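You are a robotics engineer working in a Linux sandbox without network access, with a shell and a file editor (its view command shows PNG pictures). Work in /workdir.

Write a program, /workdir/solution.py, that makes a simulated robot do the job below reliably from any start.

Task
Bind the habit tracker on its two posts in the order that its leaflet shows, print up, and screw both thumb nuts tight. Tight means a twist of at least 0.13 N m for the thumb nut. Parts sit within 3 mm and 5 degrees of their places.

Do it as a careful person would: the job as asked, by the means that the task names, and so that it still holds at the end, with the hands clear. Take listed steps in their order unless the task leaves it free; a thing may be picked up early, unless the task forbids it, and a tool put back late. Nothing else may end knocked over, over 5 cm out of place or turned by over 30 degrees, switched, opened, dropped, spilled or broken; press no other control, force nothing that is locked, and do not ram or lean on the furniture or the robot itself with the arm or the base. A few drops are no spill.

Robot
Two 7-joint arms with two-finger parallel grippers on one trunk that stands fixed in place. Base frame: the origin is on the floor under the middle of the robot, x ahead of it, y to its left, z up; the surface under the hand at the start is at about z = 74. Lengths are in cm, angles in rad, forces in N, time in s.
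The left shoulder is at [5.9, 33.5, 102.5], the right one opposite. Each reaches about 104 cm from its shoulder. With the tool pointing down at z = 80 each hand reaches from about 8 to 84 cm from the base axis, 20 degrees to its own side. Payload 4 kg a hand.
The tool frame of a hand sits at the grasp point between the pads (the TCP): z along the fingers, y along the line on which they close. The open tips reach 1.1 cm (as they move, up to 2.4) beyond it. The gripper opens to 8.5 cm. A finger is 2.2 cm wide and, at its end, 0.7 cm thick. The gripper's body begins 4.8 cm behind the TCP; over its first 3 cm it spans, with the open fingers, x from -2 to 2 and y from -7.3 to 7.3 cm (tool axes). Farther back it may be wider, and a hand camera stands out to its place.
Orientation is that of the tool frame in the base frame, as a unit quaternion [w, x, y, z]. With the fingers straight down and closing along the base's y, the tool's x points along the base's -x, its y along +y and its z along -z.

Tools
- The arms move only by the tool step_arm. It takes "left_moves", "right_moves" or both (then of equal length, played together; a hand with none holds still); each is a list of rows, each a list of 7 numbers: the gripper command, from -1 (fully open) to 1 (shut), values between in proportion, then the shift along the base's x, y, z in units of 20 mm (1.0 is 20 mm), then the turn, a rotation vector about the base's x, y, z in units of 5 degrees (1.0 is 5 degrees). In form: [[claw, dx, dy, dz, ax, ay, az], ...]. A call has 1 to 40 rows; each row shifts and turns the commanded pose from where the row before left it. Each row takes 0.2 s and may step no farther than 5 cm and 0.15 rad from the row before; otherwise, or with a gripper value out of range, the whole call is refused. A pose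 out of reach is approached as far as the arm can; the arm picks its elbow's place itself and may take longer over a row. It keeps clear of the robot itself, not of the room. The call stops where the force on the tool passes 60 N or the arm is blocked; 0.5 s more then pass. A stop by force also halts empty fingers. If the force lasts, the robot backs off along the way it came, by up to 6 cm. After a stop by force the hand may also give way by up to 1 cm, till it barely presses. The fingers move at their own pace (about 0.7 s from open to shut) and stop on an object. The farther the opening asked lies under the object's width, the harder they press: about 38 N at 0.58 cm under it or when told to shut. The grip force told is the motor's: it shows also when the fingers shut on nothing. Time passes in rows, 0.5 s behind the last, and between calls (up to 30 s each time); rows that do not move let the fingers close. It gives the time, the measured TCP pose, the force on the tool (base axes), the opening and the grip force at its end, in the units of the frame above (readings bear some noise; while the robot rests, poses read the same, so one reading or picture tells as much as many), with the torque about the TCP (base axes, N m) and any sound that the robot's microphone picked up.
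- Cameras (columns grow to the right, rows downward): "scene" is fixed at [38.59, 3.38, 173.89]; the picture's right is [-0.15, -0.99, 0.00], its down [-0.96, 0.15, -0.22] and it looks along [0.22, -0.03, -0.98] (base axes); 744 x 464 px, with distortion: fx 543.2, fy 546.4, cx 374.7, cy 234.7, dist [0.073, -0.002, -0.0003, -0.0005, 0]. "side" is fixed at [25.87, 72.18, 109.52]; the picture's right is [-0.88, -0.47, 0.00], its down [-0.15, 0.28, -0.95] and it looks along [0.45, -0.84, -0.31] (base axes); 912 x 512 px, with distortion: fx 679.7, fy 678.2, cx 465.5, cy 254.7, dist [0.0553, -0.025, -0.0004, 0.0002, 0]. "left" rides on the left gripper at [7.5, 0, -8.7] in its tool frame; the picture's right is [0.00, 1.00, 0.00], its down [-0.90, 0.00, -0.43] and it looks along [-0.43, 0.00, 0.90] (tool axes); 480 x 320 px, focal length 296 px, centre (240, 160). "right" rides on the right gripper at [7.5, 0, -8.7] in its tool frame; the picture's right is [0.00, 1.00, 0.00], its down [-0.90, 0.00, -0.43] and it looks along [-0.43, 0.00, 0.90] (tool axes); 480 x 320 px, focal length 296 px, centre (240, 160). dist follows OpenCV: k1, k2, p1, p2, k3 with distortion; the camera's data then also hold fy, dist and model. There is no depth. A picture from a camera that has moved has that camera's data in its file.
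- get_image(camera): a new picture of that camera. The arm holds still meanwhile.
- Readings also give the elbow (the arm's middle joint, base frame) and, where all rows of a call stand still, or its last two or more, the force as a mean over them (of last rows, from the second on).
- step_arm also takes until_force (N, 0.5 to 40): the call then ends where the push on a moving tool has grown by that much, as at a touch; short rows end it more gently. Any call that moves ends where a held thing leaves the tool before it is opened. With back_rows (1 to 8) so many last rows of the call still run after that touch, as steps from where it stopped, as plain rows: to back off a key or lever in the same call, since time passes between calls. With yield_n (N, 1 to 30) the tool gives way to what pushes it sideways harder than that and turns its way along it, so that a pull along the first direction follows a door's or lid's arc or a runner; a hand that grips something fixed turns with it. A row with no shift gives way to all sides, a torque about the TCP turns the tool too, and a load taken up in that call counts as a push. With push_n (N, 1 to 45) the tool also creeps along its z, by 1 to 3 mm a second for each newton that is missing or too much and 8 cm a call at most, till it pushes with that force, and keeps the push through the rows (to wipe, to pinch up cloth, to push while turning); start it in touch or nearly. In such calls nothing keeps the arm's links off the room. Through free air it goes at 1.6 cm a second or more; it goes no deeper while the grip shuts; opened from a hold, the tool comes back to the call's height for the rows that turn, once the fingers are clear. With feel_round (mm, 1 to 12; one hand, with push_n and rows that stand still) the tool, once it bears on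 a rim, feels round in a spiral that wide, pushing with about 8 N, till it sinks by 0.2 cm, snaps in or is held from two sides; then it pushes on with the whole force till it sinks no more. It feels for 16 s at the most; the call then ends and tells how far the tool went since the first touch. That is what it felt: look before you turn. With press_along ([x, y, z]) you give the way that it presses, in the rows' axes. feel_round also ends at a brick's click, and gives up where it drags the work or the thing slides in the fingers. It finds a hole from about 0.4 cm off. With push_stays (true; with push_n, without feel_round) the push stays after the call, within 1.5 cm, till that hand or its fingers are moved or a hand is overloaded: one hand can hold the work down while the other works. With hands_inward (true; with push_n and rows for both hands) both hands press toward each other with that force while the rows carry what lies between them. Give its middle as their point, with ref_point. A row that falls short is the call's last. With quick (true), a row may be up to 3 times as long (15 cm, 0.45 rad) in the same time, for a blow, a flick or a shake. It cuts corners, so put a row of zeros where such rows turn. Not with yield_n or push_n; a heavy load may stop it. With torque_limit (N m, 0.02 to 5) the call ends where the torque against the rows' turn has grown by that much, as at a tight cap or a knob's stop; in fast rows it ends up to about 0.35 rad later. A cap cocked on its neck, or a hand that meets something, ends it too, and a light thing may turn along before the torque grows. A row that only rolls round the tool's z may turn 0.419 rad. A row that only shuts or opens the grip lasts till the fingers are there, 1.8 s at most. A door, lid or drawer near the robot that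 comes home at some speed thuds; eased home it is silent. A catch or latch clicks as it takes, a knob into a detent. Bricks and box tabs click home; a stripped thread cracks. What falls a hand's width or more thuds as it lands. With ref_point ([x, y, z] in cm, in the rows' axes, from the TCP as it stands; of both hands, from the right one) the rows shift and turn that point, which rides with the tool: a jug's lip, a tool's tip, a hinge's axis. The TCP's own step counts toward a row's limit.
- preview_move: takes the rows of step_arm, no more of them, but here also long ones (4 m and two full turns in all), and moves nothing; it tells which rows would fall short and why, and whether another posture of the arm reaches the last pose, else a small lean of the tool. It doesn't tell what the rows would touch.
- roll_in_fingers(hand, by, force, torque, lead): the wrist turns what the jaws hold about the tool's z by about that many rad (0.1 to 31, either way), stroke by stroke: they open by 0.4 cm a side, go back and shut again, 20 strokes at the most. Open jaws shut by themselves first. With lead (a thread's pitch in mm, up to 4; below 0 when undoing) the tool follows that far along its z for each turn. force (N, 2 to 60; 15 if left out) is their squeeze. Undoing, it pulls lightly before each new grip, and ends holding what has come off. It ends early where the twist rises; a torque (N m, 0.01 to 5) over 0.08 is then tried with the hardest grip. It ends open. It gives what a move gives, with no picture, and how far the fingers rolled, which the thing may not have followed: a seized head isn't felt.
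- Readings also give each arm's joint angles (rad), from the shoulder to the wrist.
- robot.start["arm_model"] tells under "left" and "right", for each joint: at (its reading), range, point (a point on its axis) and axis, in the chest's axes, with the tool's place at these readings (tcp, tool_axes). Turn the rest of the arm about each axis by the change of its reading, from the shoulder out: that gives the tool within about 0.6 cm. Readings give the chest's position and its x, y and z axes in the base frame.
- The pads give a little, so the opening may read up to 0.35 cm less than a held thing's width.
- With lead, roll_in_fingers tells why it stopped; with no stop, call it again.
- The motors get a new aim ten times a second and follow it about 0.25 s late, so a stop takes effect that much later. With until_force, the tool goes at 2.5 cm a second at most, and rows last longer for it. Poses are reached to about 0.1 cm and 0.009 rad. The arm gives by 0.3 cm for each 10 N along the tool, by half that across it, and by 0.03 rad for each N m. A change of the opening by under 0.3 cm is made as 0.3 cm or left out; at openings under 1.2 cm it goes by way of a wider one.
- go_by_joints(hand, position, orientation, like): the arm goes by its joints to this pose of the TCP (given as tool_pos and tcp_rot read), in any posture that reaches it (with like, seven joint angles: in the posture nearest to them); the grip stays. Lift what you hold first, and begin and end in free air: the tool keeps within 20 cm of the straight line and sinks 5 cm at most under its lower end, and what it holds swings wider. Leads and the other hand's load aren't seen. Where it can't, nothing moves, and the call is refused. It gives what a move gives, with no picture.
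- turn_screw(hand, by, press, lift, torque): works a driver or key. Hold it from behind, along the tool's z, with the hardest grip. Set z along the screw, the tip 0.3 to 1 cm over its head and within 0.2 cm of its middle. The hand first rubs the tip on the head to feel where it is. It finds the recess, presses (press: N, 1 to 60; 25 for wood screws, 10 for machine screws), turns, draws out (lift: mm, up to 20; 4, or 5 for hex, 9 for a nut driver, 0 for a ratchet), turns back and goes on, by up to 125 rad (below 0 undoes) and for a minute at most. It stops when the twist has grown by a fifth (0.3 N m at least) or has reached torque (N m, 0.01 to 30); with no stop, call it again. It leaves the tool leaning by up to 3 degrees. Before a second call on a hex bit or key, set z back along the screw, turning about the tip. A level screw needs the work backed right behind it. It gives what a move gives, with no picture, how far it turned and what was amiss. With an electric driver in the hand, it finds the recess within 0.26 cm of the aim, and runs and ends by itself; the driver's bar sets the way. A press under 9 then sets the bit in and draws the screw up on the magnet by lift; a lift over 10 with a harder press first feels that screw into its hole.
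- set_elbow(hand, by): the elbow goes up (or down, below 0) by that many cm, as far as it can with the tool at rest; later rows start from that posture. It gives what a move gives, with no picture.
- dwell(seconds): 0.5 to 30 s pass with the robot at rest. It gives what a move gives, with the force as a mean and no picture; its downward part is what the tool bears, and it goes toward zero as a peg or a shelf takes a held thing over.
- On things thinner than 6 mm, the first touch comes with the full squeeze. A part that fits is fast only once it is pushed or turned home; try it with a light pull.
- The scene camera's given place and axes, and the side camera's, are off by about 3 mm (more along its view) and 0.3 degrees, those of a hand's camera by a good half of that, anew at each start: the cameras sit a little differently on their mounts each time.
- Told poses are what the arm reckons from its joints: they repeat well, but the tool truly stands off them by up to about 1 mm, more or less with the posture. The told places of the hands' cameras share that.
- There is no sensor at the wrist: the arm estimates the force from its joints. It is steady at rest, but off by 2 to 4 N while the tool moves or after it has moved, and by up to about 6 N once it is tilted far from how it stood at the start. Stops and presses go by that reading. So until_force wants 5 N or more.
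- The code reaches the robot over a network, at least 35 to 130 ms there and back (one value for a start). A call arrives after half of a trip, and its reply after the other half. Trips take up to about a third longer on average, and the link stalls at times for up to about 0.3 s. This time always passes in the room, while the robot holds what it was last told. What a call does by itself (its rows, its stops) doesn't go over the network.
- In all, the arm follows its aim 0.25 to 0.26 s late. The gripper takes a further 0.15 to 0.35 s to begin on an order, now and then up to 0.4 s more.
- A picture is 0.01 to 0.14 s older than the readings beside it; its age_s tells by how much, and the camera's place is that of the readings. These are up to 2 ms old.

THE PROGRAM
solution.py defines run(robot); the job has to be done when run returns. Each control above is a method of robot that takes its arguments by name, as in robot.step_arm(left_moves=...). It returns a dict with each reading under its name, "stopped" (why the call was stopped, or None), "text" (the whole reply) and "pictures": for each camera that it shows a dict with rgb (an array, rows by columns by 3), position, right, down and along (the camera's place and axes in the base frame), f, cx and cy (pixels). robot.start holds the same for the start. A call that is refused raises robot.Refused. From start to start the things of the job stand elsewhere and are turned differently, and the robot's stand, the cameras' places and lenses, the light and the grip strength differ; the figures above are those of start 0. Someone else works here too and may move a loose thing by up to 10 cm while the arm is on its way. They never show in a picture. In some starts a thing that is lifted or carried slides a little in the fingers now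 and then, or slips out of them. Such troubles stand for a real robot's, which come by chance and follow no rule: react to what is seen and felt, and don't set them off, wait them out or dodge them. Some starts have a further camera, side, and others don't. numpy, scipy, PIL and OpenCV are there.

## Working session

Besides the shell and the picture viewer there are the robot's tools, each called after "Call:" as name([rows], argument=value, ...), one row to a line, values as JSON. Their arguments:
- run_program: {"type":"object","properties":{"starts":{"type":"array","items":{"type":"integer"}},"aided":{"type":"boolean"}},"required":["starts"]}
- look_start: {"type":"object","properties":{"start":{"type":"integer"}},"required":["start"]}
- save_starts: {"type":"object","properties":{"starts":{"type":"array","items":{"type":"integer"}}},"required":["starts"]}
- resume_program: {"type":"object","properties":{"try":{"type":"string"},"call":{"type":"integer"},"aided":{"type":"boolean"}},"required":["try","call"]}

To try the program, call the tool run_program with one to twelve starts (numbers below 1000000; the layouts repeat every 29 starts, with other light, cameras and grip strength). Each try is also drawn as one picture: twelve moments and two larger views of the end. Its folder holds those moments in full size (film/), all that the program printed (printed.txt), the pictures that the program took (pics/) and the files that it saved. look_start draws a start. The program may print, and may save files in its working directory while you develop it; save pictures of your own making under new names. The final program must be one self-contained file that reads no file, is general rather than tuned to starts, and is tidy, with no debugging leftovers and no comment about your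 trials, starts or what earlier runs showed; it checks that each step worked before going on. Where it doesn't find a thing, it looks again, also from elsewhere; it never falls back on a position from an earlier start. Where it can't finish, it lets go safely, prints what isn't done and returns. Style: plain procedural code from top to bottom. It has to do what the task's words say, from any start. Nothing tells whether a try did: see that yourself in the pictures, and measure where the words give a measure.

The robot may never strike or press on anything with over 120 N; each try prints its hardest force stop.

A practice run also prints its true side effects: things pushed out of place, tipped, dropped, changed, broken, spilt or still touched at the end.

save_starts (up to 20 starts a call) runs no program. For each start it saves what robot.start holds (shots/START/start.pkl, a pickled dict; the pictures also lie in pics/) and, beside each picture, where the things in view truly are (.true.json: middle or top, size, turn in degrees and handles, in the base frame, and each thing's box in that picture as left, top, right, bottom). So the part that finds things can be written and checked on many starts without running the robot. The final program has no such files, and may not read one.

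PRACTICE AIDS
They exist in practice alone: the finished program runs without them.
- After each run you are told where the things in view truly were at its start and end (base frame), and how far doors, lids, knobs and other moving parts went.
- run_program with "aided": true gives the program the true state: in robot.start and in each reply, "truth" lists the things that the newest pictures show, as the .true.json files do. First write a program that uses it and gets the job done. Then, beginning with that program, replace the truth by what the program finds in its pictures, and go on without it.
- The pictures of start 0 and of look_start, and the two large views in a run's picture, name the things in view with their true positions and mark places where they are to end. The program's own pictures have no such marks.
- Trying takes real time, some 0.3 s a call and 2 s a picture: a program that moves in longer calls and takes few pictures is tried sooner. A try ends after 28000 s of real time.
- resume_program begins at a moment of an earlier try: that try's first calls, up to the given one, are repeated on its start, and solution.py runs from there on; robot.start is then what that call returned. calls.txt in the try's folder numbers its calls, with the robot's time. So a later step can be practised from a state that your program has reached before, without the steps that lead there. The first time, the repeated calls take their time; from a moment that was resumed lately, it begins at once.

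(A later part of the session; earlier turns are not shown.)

View /workdir/dev/m.png

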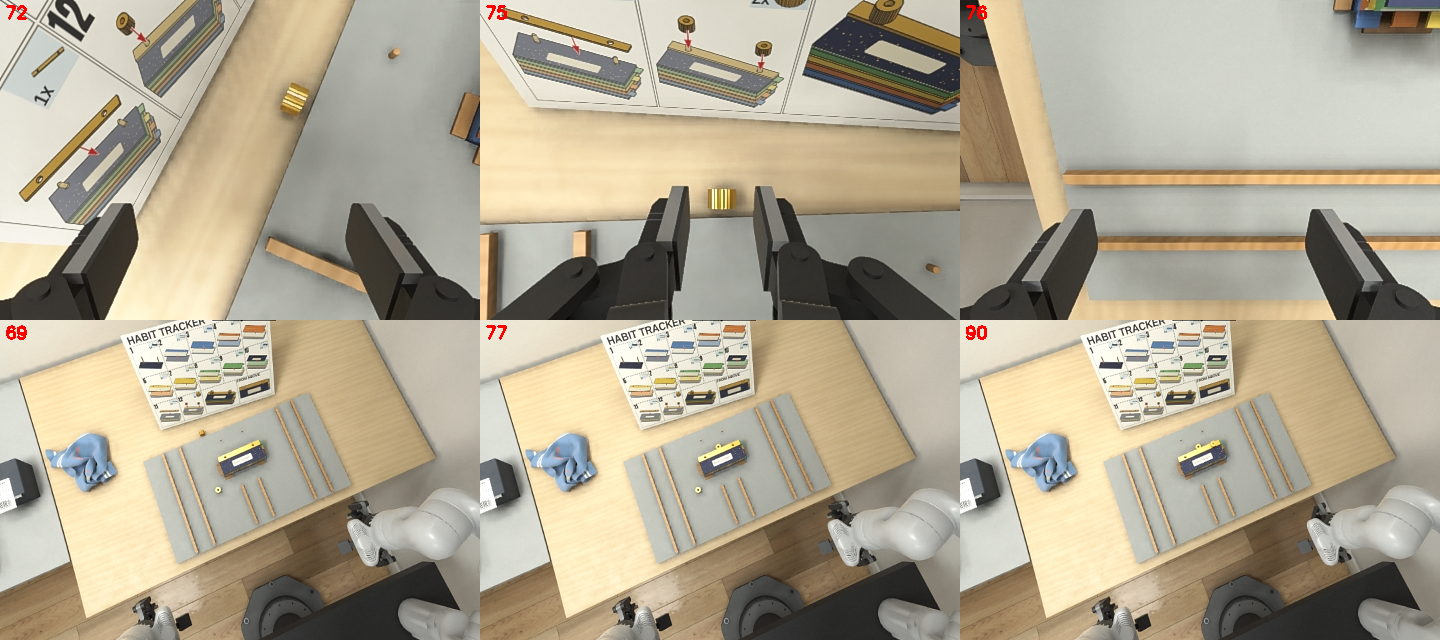

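```bash
cd /workdir/dev && wc -l p*.py && cat build.sh && cat p1.py
```

```text
  577 p1.py
  201 p2.py
  280 p3.py
  289 p3b.py
   35 p4.py
 1382 total
#!/bin/sh
cd /workdir/dev; cat p1.py p2.py p3.py $( [ -f p3b.py ] && echo p3b.py ) p4.py > core.py
if [ "$1" = final ]; then cp core.py ../solution.py; else cat core.py hooks.py $1 > ../solution.py; fi
python -c "import ast;ast.parse(open('/workdir/solution.py').read())" && wc -l core.py
"""Bind the habit tracker on its two posts in the leaflet's order and tighten both thumb nuts.

Lengths are in cm and poses are 4 x 4 matrices in the base frame. A sheet's frame lies in the
middle of its upper face, with x toward its holes; a nut's frame lies in its middle, with z along
its thread.
"""
from types import SimpleNamespace

import cv2
import numpy as np
from scipy.optimize import least_squares, linear_sum_assignment
from scipy.spatial.transform import Rotation

LENGTH, HOLE_SPAN, HOLE_RADIUS, BAND = 14.8, 10.0, 0.4, 2.0
POST_HEIGHT, POST_RADIUS, POST_TIP_RADIUS = 4.8, 0.29, 0.205
NUT_RADIUS, NUT_HEIGHT, NUT_BORE = 0.9, 1.2, 0.32
TIP_OVER_SPINE, THREAD_START = 1.1, 0.42
BOARD_HEIGHT, RAIL_HEIGHT = 0.8, 0.8
LEAFLET_WIDTH, LEAFLET_HEIGHT, LEAFLET_LEAN, LEAFLET_LIFT = 42.0, 29.7, 60.0, 0.55
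PAD_WIDTH, PAD_THICKNESS, FULL_GAP = 2.2, 0.7, 8.5
CAMERA_PLACE, CAMERA_PITCH = (7.5, 0.0, -8.75), 25.6

SIDE = {"left": 1, "right": -1}
TABLE_GUESS = 74.0
WRIST_LENGTH, EASY_REACH, FULL_REACH = 30.95, 70.0, 72.6
GRIP_DEPTH, NUT_GAP = 0.62, 2.8
THREAD_PITCH_MM, TORQUE, LEAST_TORQUE = 1.0, 0.2, 0.16
LYING, HELD = (0.6, 0.6, 0.8, 6, 4, 4), (0.15, 0.7, 0.3, 6, 3, 1)

BACK, FRONT, SPINE, NUT = "back cover", "front cover", "spine bar", "thumb nut"
SIDE_STEP = (3.0, -3.0)
SEASONS = ("blue", "green", "yellow", "orange")
SHEETS = {
    BACK: SimpleNamespace(colour="navy", width=5.8, thickness=0.3, holes=2.0),
    FRONT: SimpleNamespace(colour="navy", width=5.8, thickness=0.3, holes=2.0),
    SPINE: SimpleNamespace(colour="brass", width=1.6, thickness=0.3, holes=0.0),
    **{f"{c} page block": SimpleNamespace(colour=c, width=5.8, thickness=0.6, holes=2.0) for c in SEASONS},
    **{f"{c} tab card": SimpleNamespace(colour=c, width=5.8, thickness=0.2, holes=2.0) for c in SEASONS},
}


# ---------------------------------------------------------------- geometry

def shift(x=0.0, y=0.0, z=0.0):
    pose = np.eye(4)
    pose[:3, 3] = x, y, z
    return pose


def turn(x=0.0, y=0.0, z=0.0):
    """The pose of a rotation vector, given in degrees."""
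    pose = np.eye(4)
    pose[:3, :3] = Rotation.from_rotvec([x, y, z], degrees=True).as_matrix()
    return pose


def nudges(steps):
    """Poses from rows of a shift and a rotation vector in degrees."""
    steps = np.atleast_2d(steps)
    poses = np.tile(np.eye(4), (len(steps), 1, 1))
    poses[:, :3, :3] = Rotation.from_rotvec(steps[:, 3:], degrees=True).as_matrix()
    poses[:, :3, 3] = steps[:, :3]
    return poses


def place(pose, points):
    """Points of a frame in the base frame; with many poses, one set of points for each."""
    return np.atleast_2d(points) @ np.swapaxes(pose[..., :3, :3], -1, -2) + pose[..., None, :3, 3]


def between(first, second):
    """The second pose as seen from the first."""
    return np.linalg.inv(first) @ second


def heading(pose):
    return np.degrees(np.arctan2(pose[1, 0], pose[0, 0]))


def tilt(pose):
    return np.degrees(np.arccos(np.clip(pose[..., 2, 2], -1, 1)))


def levelled(pose):
    return shift(*pose[:3, 3]) @ turn(z=heading(pose))


def lattice(xs, ys, zs=0.0):
    return np.stack(np.meshgrid(xs, ys, zs, indexing="ij"), -1).reshape(-1, 3).astype(float)


def line(start, end, count):
    """Edge points along a line, each row a point and its tangent."""
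    start, end = np.array(start, float), np.array(end, float)
    points = start + np.outer((np.arange(count) + 0.5) / count, end - start)
    return np.c_[points, np.tile((end - start) / np.linalg.norm(end - start), (count, 1))]


def circle(middle, radius, count):
    """Edge points round a level circle, each row a point and its tangent."""
    angles = np.arange(count) * 2 * np.pi / count
    cos, sin = np.cos(angles), np.sin(angles)
    return np.c_[np.c_[cos, sin, 0 * cos] * radius + middle, -sin, cos, 0 * cos]


def tip_reach(gap):
    """How far the fingertips stand out beyond the tool point at this opening."""
    return np.interp(gap, [0, 1.8, 2.6, 4, 5.84, 6.64, 7.5, 8.5], [2.42, 2.45, 2.42, 2.28, 1.98, 1.78, 1.52, 1.1])


# ---------------------------------------------------------------- pictures

def ramp(values, zero, one):
    return np.clip((values - zero) / (one - zero), 0, 1)


def white_balance(rgb):
    """The gains that make the picture's greys grey; they are its bluest large group of light, pale pixels."""
    pixels = rgb[::3, ::3].reshape(-1, 3) + 1.0
    light = pixels.mean(1)
    pixels = pixels[(light > 0.6 * np.percentile(light, 75)) & (pixels.max(1) < 250)]
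    pixels /= pixels.mean(1, keepdims=True)
    pixels = pixels[(np.ptp(pixels, axis=1) < 0.45) & (abs(pixels[:, 1] - 1.02) < 0.08)]
    if len(pixels) < 200:
        return np.ones(3)
    warmth = pixels[:, 0] - pixels[:, 2]
    middle = np.percentile(warmth, 25, method="nearest")
    for _ in range(4):
        near = abs(warmth - middle) < 0.06
        middle = np.median(warmth[near])
    return 1 / np.median(pixels[near], axis=0)


def colour_maps(rgb, gain):
    """How much each pixel looks like each material. A channel at its limit bends the hue, which is allowed for."""
    smooth = cv2.GaussianBlur(rgb, (0, 0), 0.7)
    burnt = ramp(smooth, 238, 253)
    balanced = smooth * (gain + burnt * (gain.max() - gain))
    hue, saturation, value = cv2.split(cv2.cvtColor(balanced.astype(np.float32), cv2.COLOR_RGB2HSV))
    greys = value[(saturation < 0.12) & (value > 70)]
    value = value / (np.median(greys) if len(greys) > 500 else 150)

    def hues(low, high, soft):
        return ramp(hue - low, -soft, 0) * ramp(hue - high, soft, 0)

    lit = ramp(value, 0.25, 0.4)
    red, blue = burnt[..., 0], burnt[..., 2]
    maps = {
        "blue": hues(203 - 18 * blue, 221, 6) * ramp(saturation, 0.14, 0.27) * ramp(value, 0.4, 0.6),
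        "navy": hues(226, 250, 6) * ramp(saturation, 0.1, 0.2) * ramp(value, 1.1, 0.9) * ramp(value, 0.15, 0.3),
        "green": hues(95, 145, 20) * ramp(saturation, 0.1, 0.2) * lit,
        "yellow": hues(46, 68, 5) * ramp(saturation, 0.17, 0.32) * lit,
        "orange": hues(18, 32 + 11 * red, 5) * ramp(saturation, 0.36, 0.48) * lit,
        "brass": hues(36, 68, 5) * ramp(saturation + 0.15 * red * ramp(hue, 42, 48), 0.34, 0.46) * ramp(value, 0.15, 0.3),
        "white": ramp(saturation, 0.22, 0.14) * ramp(value, 0.8, 1.4),
        "vivid": saturation * ramp(value, 0.15, 0.35),
        "golden": (balanced[..., :2].min(2) - balanced[..., 2]) / (balanced.max(2) + 20),
        "ink": ramp((1 - smooth / (cv2.morphologyEx(smooth, cv2.MORPH_CLOSE, np.ones((25, 25))) + 1)).max(2), 0.15, 0.4),
    }
    return {colour: image.astype(np.float32) for colour, image in maps.items()}


def make_view(picture, gain=None):
    rgb = picture["rgb"].astype(np.float32)
    gain = white_balance(rgb) if gain is None else gain
    return SimpleNamespace(
        rgb=rgb, gain=gain, maps=colour_maps(rgb, gain), hidden=np.zeros(rgb.shape[:2], np.uint8),
        position=np.array(picture["position"], float),
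        axes=np.array([picture["right"], picture["down"], picture["along"]], float),
        focal=np.array([picture["f"], picture.get("fy", picture["f"])]),
        centre=np.array([picture["cx"], picture["cy"]]) - 0.5, distortion=picture.get("dist"))


def tool_of(view):
    """The pose of the tool that carries this hand camera, which is steadier than the tool's own reading."""
    camera = shift(*view.position)
    camera[:3, :3] = view.axes.T
    return camera @ np.linalg.inv(shift(*CAMERA_PLACE) @ turn(y=-CAMERA_PITCH) @ turn(z=90))


def project(view, points):
    local = (points - view.position) @ view.axes.T
    flat = np.clip(local[..., :2] / np.maximum(local[..., 2:], 0.1), -3, 3)
    if view.distortion is not None:
        k1, k2, p1, p2, k3 = view.distortion
        square = np.minimum((flat ** 2).sum(-1, keepdims=True), 1.5)
        skew = np.array([p2, p1])
        radial = 1 + square * (k1 + square * (k2 + square * k3))
        flat = flat * (radial + 2 * (flat @ skew)[..., None]) + square * skew
    return flat * view.focal + view.centre


def sample(image, pixels, outside=0.0):
    """Values of an image at a table of pixel places."""
    return cv2.remap(image, pixels.astype(np.float32), None, cv2.INTER_LINEAR, borderValue=(outside,) * 3)


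def visible(view, pixels):
    return sample(view.hidden, pixels, 1) == 0


def hide(view, points):
    """Leave whatever lies within the outline of these points out of all measuring."""
    outline = cv2.convexHull(np.round(project(view, points)).astype(np.int32))
    cv2.fillConvexPoly(view.hidden, outline, 1)


def hide_fingers(view, tool, gap):
    tip = tip_reach(gap)
    for side in (-1, 1):
        pad = lattice([-1.15, 1.15], side * (gap / 2 + np.array([-0.05, 0.85])), [tip + 0.08, tip - 3.8])
        back = lattice([-1.0, 1.0], side * (gap / 2 + 2.0), [tip - 1.5, tip - 3.8])
        links = lattice([-1.7, 1.7], side * np.array([gap / 2 - 0.1, gap / 2 + 4.2]), [tip - 3.3, tip - 7])
        hide(view, place(tool, np.r_[pad, back]))
        hide(view, place(tool, links))


# ---------------------------------------------------------------- fitting models to pictures

def colour_score(view, terms, poses):
    """For each pose, the weighted sum of the colours found at the model's points."""
    total = np.zeros(len(poses))
    for colour, weight, points in terms:
        known = np.where(view.hidden, np.float32(0.3), view.maps[colour])
        for first in range(0, len(poses), 8000):
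            pixels = project(view, place(poses[first:first + 8000], points))
            total[first:first + 8000] += weight * sample(known, pixels, 0.3).mean(1)
    return total


def colour_search(view, terms, poses, spread, rounds=10):
    """Breed the best of these poses with ever smaller nudges; gives the winner and its score."""
    random = np.random.default_rng(0)
    lean = tilt(poses[0])
    for shrink in np.geomspace(1, 0.15, rounds):
        scores = colour_score(view, terms, poses) - 0.002 * abs(tilt(poses) - lean)
        order = np.argsort(-scores)[:25]
        best, score = poses[order], scores[order[0]]
        steps = random.normal(size=(20 * len(best), 6)) * spread * shrink
        young = np.tile(best, (20, 1, 1)) @ nudges(steps * [1, 1, 0, 1, 1, 1])
        sight = view.position - young[:, :3, 3]
        young[:, :3, 3] += sight / np.linalg.norm(sight, axis=1, keepdims=True) * steps[:, 2:3]
        poses = np.r_[best, young]
    return best[0], score


def find_edges(view, edges, pose, reach, patch):
    """The strongest step across each edge point: its place, its normal, whether it is in sight, its weight.

    With a patch, only steps out of that patch count, which has to lie to the left of the tangents.
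    """
    at = project(view, place(pose, edges[:, :3]))
    along = project(view, place(pose, edges[:, :3] + 0.01 * edges[:, 3:])) - at
    along /= np.linalg.norm(along, axis=1, keepdims=True) + 1e-9
    normal = along[:, ::-1] * [-1, 1]
    steps = np.arange(-reach - 1, reach + 1.1, 0.5)
    across = at[:, None] + steps[:, None] * normal[:, None]
    if patch is None:
        profile = sum(sample(view.rgb, across + aside * along[:, None]) for aside in (-1, 0, 1)) / 3
        strength = np.linalg.norm(profile[:, 2:] - profile[:, :-2], axis=2) / 20
    else:
        profile = sample(patch, across)
        strength = np.maximum(profile[:, :-2] - profile[:, 2:], 0) / 0.15
    clear = visible(view, across - 2 * normal[:, None]) & visible(view, across + 2 * normal[:, None])
    inner = strength[:, 1:-1]
    peaks = inner * (inner >= strength[:, :-2]) * (inner >= strength[:, 2:]) * clear[:, 2:-2]
    best = np.argmax(peaks * np.exp(-0.7 * (steps[2:-2] / reach) ** 2), axis=1)
    rows = np.arange(len(at))
    before, peak, after = (strength[rows, best + i] for i in range(3))
    offset = steps[best + 2] + 0.25 * np.clip((after - before) / np.maximum(2 * peak - before - after, 1e-6), -1, 1)
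    return at + offset[:, None] * normal, normal, clear[:, len(steps) // 2], np.minimum(peaks[rows, best], 1)


def fit_edges(view, edges, pose, freedom, reaches=(5, 3, 2), patch=None):
    """Move a model, by about its freedom, till its edges lie on those of the picture.

    Gives the pose and the share of the visible edge points that were met.
    """
    step, freedom = np.zeros(6), np.array(freedom, float)
    for reach in reaches:
        found, normal, seen, weight = find_edges(view, edges, pose @ nudges(step * freedom)[0], reach, patch)

        def misses(trial):
            return ((project(view, place(pose @ nudges(trial * freedom)[0], edges[:, :3])) - found) * normal).sum(1)

        step = least_squares(lambda trial: np.r_[misses(trial) * weight, 0.15 * reach * trial], step,
                             loss="cauchy", f_scale=reach / 5, max_nfev=25).x
    met = seen & (weight > 0.3) & (abs(misses(step)) < 1)
    return pose @ nudges(step * freedom)[0], met.sum() / max(seen.sum(), len(edges) / 3)


def patch_of(view, colour):
    """A colour's map with fine print wiped out and its borders softened."""
    closed = cv2.morphologyEx(view.maps[colour], cv2.MORPH_CLOSE, np.ones((5, 5), np.uint8))
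    return cv2.GaussianBlur(closed, (0, 0), 1.5)
< truncated lines 320-323 >
...grid round a middle at which the picture shows this colour."""
    steps = np.arange(-radius, radius + pitch / 2, pitch)
    points = (lattice(steps, steps) + middle).reshape(len(steps), len(steps), 3)
    pixels = project(view, points)
    return points[(sample(view.maps[colour], pixels) > 0.4) & visible(view, pixels)]


def turned_at(points, headings):
    """A level pose for each of these points with each of these headings."""
    steps = np.zeros((len(points), len(headings), 6))
    steps[..., :3] = points[:, None]
    steps[..., 5] = headings
    return nudges(steps.reshape(-1, 6))


def meeting_point(views, points):
    """Where the lines of sight from these views through these points meet, and by how much they miss it."""
    sights = [(point - view.position) / np.linalg.norm(point - view.position) for view, point in zip(views, points)]
    across = [np.eye(3) - np.outer(sight, sight) for sight in sights]
    middle = np.linalg.lstsq(sum(across), sum(flat @ point for flat, point in zip(across, points)), rcond=None)[0]
    return middle, max(np.linalg.norm(flat @ (middle - point)) for flat, point in zip(across, points))


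def camera_error(view, tool, gap):
    """How far the open pads seem to stand off their place, in tool axes, and how well they fit."""
    edges = []
    for inner, out in ((gap / 2, 1), (-gap / 2, -1)):
        edges += [line([0.55, inner, 1.1], [-0.55, inner, 1.1], 10), line([-1.1, inner, 0.5], [-1.1, inner, -2.3], 14),
                  line([1.02, inner + 0.1 * out, 0.9], [1.02, inner + 0.5 * out, 0.9], 6),
                  line([1.1, inner + 0.65 * out, 0.5], [1.1, inner + 0.65 * out, -0.2], 5)]
    fits = [fit_edges(view, np.concatenate(edges), tool @ shift(*start), [0.5, 0.5, 0.5, 0, 0, 0], (8, 5, 3, 2))
            for start in lattice([-0.25, 0, 0.25], [-0.2, 0, 0.2])]
    pose, share = max(fits, key=lambda fit: fit[1])
    return between(tool, pose)[:3, 3], share


# ---------------------------------------------------------------- the sheets

def coloured_strip(name):
    """From where to where, across it, a sheet has its colour."""
    half = SHEETS[name].width / 2
    return (half - BAND if "block" in name else -half), half


def sheet_terms(name, margin):
    """Where a sheet shows its colour and where, a margin outside it, that colour ends."""
    sheet = SHEETS[name]
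    low, high = coloured_strip(name)
    margin = min(margin, (high - low) / 3)
    along, across = np.linspace(-6.9, 6.9, 10), np.linspace(low + 0.4, high - 0.4, 5)

    def rim(out):
        ends = [-LENGTH / 2 - out, LENGTH / 2 + out]
        return np.r_[lattice([low - out, high + out], along), lattice(across, ends)]

    terms = [(sheet.colour, 0.7, rim(-margin)), (sheet.colour, -0.7, rim(margin))]
    label = lattice([-1.6, -1.1, -0.6], np.linspace(-2.6, 2.6, 4))
    if "block" in name:
        page = lattice([-2.2, -1.0, 0.2], along[::2] + 0.7)
        return terms + [("white", 0.3, page), (sheet.colour, -0.4, page), ("white", -0.1, lattice(high + 1.0, along))]
    if name == SPINE:
        return terms + [("brass", 0.3, lattice(0, along)), ("brass", -0.5, lattice([-1.9, 1.9], along))]
    if name == FRONT:
        return terms + [("white", 0.3, label), ("navy", -0.3, label)]
    label = np.r_[label, -label]
    return terms + [(sheet.colour, 0.3, label), ("white", -0.8 if name == BACK else 0.0, label)]


def hole_places(name):
    return lattice(SHEETS[name].holes, [-HOLE_SPAN / 2, HOLE_SPAN / 2])


def outline(low, high):
    """Edge points counter-clockwise round a strip of a sheet's length."""
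    corners = [[high, -LENGTH / 2, 0], [high, LENGTH / 2, 0], [low, LENGTH / 2, 0], [low, -LENGTH / 2, 0]]
    return np.concatenate([line(corners[i], corners[(i + 1) % 4], 16 if i % 2 else 36) for i in range(4)])


def sheet_edges(name):
    half = SHEETS[name].width / 2
    edges = [outline(-half, half)]
    if "block" in name:
        edges.append(line([half - BAND, -LENGTH / 2, 0], [half - BAND, LENGTH / 2, 0], 36))
    if name != BACK:
        edges += [circle(hole, HOLE_RADIUS, 20) for hole in hole_places(name)]
    return np.concatenate(edges)


def hole_contrast(view, name, pose):
    """How plainly the picture shows holes where this pose puts them."""
    holes = hole_places(name)
    inside = np.concatenate([circle(hole, 0.2, 8)[:, :3] for hole in holes])
    around = np.concatenate([circle(hole, 0.65, 8)[:, :3] for hole in holes])
    pixels = project(view, place(pose, np.r_[inside, around])).reshape(2, -1, 2)
    colours = sample(view.rgb, pixels)
    change = np.linalg.norm(colours[0] - colours[1], axis=1) / (np.linalg.norm(colours[1], axis=1) + 20)
    return (change * visible(view, pixels).all(0)).mean()


def spot_sheet(view, name, middle, radius):
    """The likeliest level pose of a sheet round this middle, and its score."""
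    points = spots(view, SHEETS[name].colour, middle, radius, 0.8)
    if len(points) == 0:
        return None, 0.0
    seeds = turned_at(points, np.arange(0, 360, 15)) @ shift(-np.mean(coloured_strip(name)))
    pose, _ = colour_search(view, sheet_terms(name, 0.7), seeds, [0.5, 0.5, 0, 0, 0, 5], 6)
    return colour_search(view, sheet_terms(name, 0.35), pose[None], [0.3, 0.3, 0, 0, 0, 2], 6)


def measure_sheet(view, name, guess, spread):
    """The pose of a sheet that lies within about this spread of the guess, and how well it fits (0 to 1)."""
    patch, edges = patch_of(view, SHEETS[name].colour), sheet_edges(name)
    random = np.random.default_rng(0)
    best, best_share = guess, 0.0
    for attempt in range(40):
        start = guess
        if attempt > 2:
            start = (best if attempt % 2 else guess) @ nudges(random.normal(size=6) * spread)[0]
        if attempt % 3:
            reaches = (14, 7) if attempt % 3 == 1 else (36, 20, 10, 5)
            start, _ = fit_edges(view, outline(*coloured_strip(name)), start, spread, reaches, patch)
        pose, share = fit_edges(view, edges, start, spread)
        if share > best_share and colour_score(view, sheet_terms(name, 0.5)[:1], pose[None])[0] > 0.3:
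            best, best_share = pose, share
        if attempt >= 2 and best_share > 0.88:
            break
    return best, best_share


# ---------------------------------------------------------------- posts and nuts

def post_tips(back):
    return place(back, hole_places(BACK) + [0, 0, POST_HEIGHT])


def measure_post(view, tip):
    """The tip of a post seen from nearly above, at its known height, and how clearly it shows (0 to 1)."""
    rim = circle([0, 0, -0.25], POST_RADIUS, 24)[:, :3]
    rings = np.r_[circle([0, 0, 0], POST_TIP_RADIUS, 24)[:, :3], rim[rim[:, :2] @ (view.position - tip)[:2] < 0]]
    outward = rings * [1, 1, 0] / np.linalg.norm(rings[:, :2], axis=1, keepdims=True)
    places = lattice(np.arange(-0.25, 0.251, 0.01), np.arange(-0.25, 0.251, 0.01)) + tip
    inner, outer = (sample(view.rgb, project(view, places[:, None] + rings + side * outward)) for side in (-0.025, 0.025))
    clearness = np.tanh(np.linalg.norm(inner - outer, axis=2) / 40).mean(1)
    return places[np.argmax(clearness)], clearness.max()


def spot_nuts(view, middle, radius):
    """Places of small golden things round a middle, at its height, the likeliest first."""
    def disc(width):
        return cv2.getStructuringElement(cv2.MORPH_ELLIPSE, (width, width))

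    steps = np.arange(-radius, radius, 0.2)
    points = (lattice(steps, steps) + middle).reshape(len(steps), len(steps), 3)
    pixels = project(view, points)
    clear = visible(view, pixels)
    golden = cv2.morphologyEx(sample(view.maps["golden"], pixels) * clear, cv2.MORPH_CLOSE, disc(5))
    small = cv2.morphologyEx(cv2.morphologyEx(golden, cv2.MORPH_TOPHAT, disc(17)), cv2.MORPH_OPEN, disc(5))
    score = cv2.GaussianBlur(small, (0, 0), 2.5) * clear
    peaks = (score > 0.07) & (score == cv2.dilate(score, disc(13)))
    return points[peaks][np.argsort(-score[peaks])]


def measure_upright_nut(view, middle, radius):
    """The pose of an upright nut round this middle, at its height, and how clearly its face shows (0 to 1)."""
    top = [0, 0, NUT_HEIGHT / 2]
    radii = NUT_BORE - 0.08, NUT_BORE + 0.1, NUT_RADIUS - 0.14, NUT_RADIUS + 0.08
    rings = np.concatenate([circle(top, r, 24)[:, :3] for r in radii])
    for span, pitch in ((radius, 0.07), (0.1, 0.02)):
        steps = np.arange(-span, span + pitch / 2, pitch)
        places = lattice(steps, steps) + middle
        pixels = project(view, places[:, None] + rings)
        colours = sample(view.rgb, pixels).reshape(len(places), len(radii), -1, 3)
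        light = np.linalg.norm(colours[:, 1:3], axis=3).mean((1, 2), keepdims=True) + 20
        bore, blots, rim = np.tanh(4 * np.linalg.norm(np.diff(colours, axis=1), axis=3) / light).mean(2).T
        golden = ramp(sample(view.maps["golden"], pixels), 0.05, 0.15).reshape(colours.shape[:3]).mean(2)
        in_sight = visible(view, pixels).reshape(colours.shape[:3]).mean(2)
        clearness = (0.6 * bore + 0.4 * rim - 0.5 * blots) * golden[:, :3].max(1) * in_sight[:, :2].mean(1)
        middle = places[np.argmax(clearness)]
    edges = np.r_[circle(top, NUT_BORE, 32), circle(top, NUT_RADIUS - 0.02, 32)]
    return fit_edges(view, edges, shift(*middle), [0.05, 0.05, 0, 0, 0, 0], (2,))[0], clearness.max()


def lying_nut_edges(view, pose):
    """The rims, the bore and the flanks of a nut as far as this view can show them."""
    eye = between(pose, shift(*view.position))[:3, 3]
    aside = np.cross([0, 0, 1], eye)
    aside *= (NUT_RADIUS - 0.02) / np.linalg.norm(aside)
    edges = [line(side * aside - [0, 0, 0.5], side * aside + [0, 0, 0.5], 6) for side in (-1, 1)]
    for end in (-1, 1):
        rim = circle([0, 0, end * NUT_HEIGHT / 2], NUT_RADIUS - 0.02, 36)
        if end * eye[2] > 0.25 * np.linalg.norm(eye):
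            edges += [rim, circle([0, 0, end * NUT_HEIGHT / 2], NUT_BORE, 20)]
        else:
            edges.append(rim[rim[:, :2] @ eye[:2] > NUT_RADIUS ** 2])
    return np.concatenate(edges)


def measure_lying_nut(view, middle, radius):
    """The pose of a nut on its side round this middle, and how well it fits (0 to 1)."""
    best, best_share = shift(*middle), 0.0
    body = np.concatenate([circle([0, 0, z], 0.6, 12)[:, :3] for z in (-0.5, 0, 0.5)])
    for spot in spot_nuts(view, middle, radius + 2)[:2]:
        for pose in turned_at(spot + np.r_[[[0, 0, 0]], circle([0, 0, 0], 0.35, 4)[:, :3]], np.arange(0, 180, 22.5)) @ turn(y=90):
            for reaches in ((6, 4), (3, 2)):
                pose, share = fit_edges(view, lying_nut_edges(view, pose), pose, [0.4, 0.4, 0.4, 15, 3, 0], reaches)
            golden = sample(view.maps["golden"], project(view, place(pose, body))[None])
            if share > best_share and np.median(golden) > 0.15 and np.linalg.norm(pose[:3, 3] - middle) < radius + 1:
                best, best_share = pose, share
    return best, best_share


def measure_nut(view, middle, radius):
    """The pose of a loose nut round this middle, upright or on its side, or None."""
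    pose, clearness = measure_upright_nut(view, middle, radius)
    if clearness > 0.55:
        return pose
    pose, share = measure_lying_nut(view, middle, radius)
    return pose if share > 0.7 else None


# ---------------------------------------------------------------- the leaflet
# Its frame lies in the middle of its lower edge, with x up the sheet and y to the reader's left.

def cell_point(step, down, left):
    """A point of a step's cell, counted from the middle of the cell's upper edge, along the drawings' slant."""
    row, column = divmod(step - 1, 5)
    points = lattice(26.9 - 8.75 * row - np.atleast_1d(down), left)
    return points + np.outer(points[:, 1], [0.28, 0, 0]) + [0, 16.1 - 8.05 * column, 0]


def leaflet_corners(leaflet):
    return place(leaflet, lattice([-0.6, LEAFLET_HEIGHT], [-LEAFLET_WIDTH / 2, LEAFLET_WIDTH / 2]))


def spot_leaflet(view, middle, facing):
    """The pose of the leaflet, which stands on the table round this middle, and how well it fits."""
    drawn = np.concatenate([cell_point(step, [3.7, 6.6], [-2, 0, 2]) for step in range(2, 13)])
    large = np.r_[lattice([3.2, 5, 6.2], [-9.5, -18]), lattice([3.5, 5.5], [-5, -2, 1]), lattice(28.4, [0, 4, 8, 15, 18])]
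    blank = np.concatenate([np.r_[cell_point(step, 2.2, [-2, -0.5]), cell_point(step, 8.6, [2, 3])] for step in range(1, 11)])
    margin = np.r_[lattice(28.4, [-5, -9, -13, -17]), lattice(1.6, [-10, -13, -16, -19])]
    terms = [("ink", 0.6, drawn), ("ink", 0.4, large), ("ink", -0.7, blank), ("ink", -0.3, margin)]
    feet = lattice(np.arange(-24, 24, 1.2), np.arange(-36, 36, 1.5)) + middle + [0, 0, LEAFLET_LIFT]
    seeds = turned_at(feet, facing + np.arange(-35, 36, 7)) @ turn(y=-LEAFLET_LEAN)
    pose, score = colour_search(view, terms, seeds, [0.5, 0.8, 1.0, 3, 1.5, 1.5], 12)
    corners = lattice([0, LEAFLET_HEIGHT], [-LEAFLET_WIDTH / 2, LEAFLET_WIDTH / 2])[[0, 2, 3, 1]]
    edges = np.concatenate([line(corners[i - 1], corners[i], 30) for i in range(4)])
    paper = cv2.GaussianBlur(cv2.morphologyEx(view.rgb[..., 2], cv2.MORPH_CLOSE, np.ones((5, 5))), (0, 0), 1) / 80
    return fit_edges(view, edges, pose, [0.5, 0.5, 1, 2, 2, 1], (7, 4, 2), paper)[0], score


def read_leaflet(view, leaflet):
    """The sheets in the order of the leaflet's steps, or None where a drawing is unclear."""
    def colours(step, down, left):
        pixels = project(view, place(leaflet, cell_point(step, down, left))).reshape(np.size(down), -1, 2)
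        return np.median(sample(view.rgb, pixels), axis=1), visible(view, pixels).all()

    names = [name for name in SHEETS if name != BACK]
    hue_of = {"blue": 217, "green": 110, "yellow": 47, "orange": 23, "brass": 38}
    costs = np.zeros((len(names), len(names)))
    for row, step in enumerate(range(2, 2 + len(names))):
        paper = colours(step, [1.7, 2.1, 2.5], np.linspace(-1.5, 1, 5))[0].max(0)
        downs = np.arange(2.6, 4.5, 0.1)
        across, clear = colours(step, downs, np.linspace(-2.4, 1.4, 15))
        if not clear:
            return None
        ink = 1 - (across / paper).min(1)
        top = downs[np.argmax(ink > 0.55 * ink.max())]
        rim = colours(step, top + 0.3, np.linspace(-2.4, 1.4, 15))[0][0] / paper
        body = colours(step, top + 1.25, np.linspace(-1.6, 2.4, 15))[0][0] / paper
        hue, _, value = cv2.cvtColor(rim[None, None].astype(np.float32), cv2.COLOR_RGB2HSV)[0, 0]
        dark, filled = ramp(value, 0.55, 0.4), ramp(np.ptp(body) / (np.ptp(rim) + 0.02), 0.4, 0.8)
        for column, name in enumerate(names):
            if name == FRONT:
                costs[row, column] = 2 * (1 - dark)
            else:
                off_hue = abs(hue - hue_of[SHEETS[name].colour])
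                costs[row, column] = 2 * dark + min(off_hue / 25, 3) + 2 * abs(filled - ("tab" in name))
    rows, columns = linear_sum_assignment(costs)
    return [names[column] for column in columns] if costs[rows, columns].max() < 1.3 else None
```

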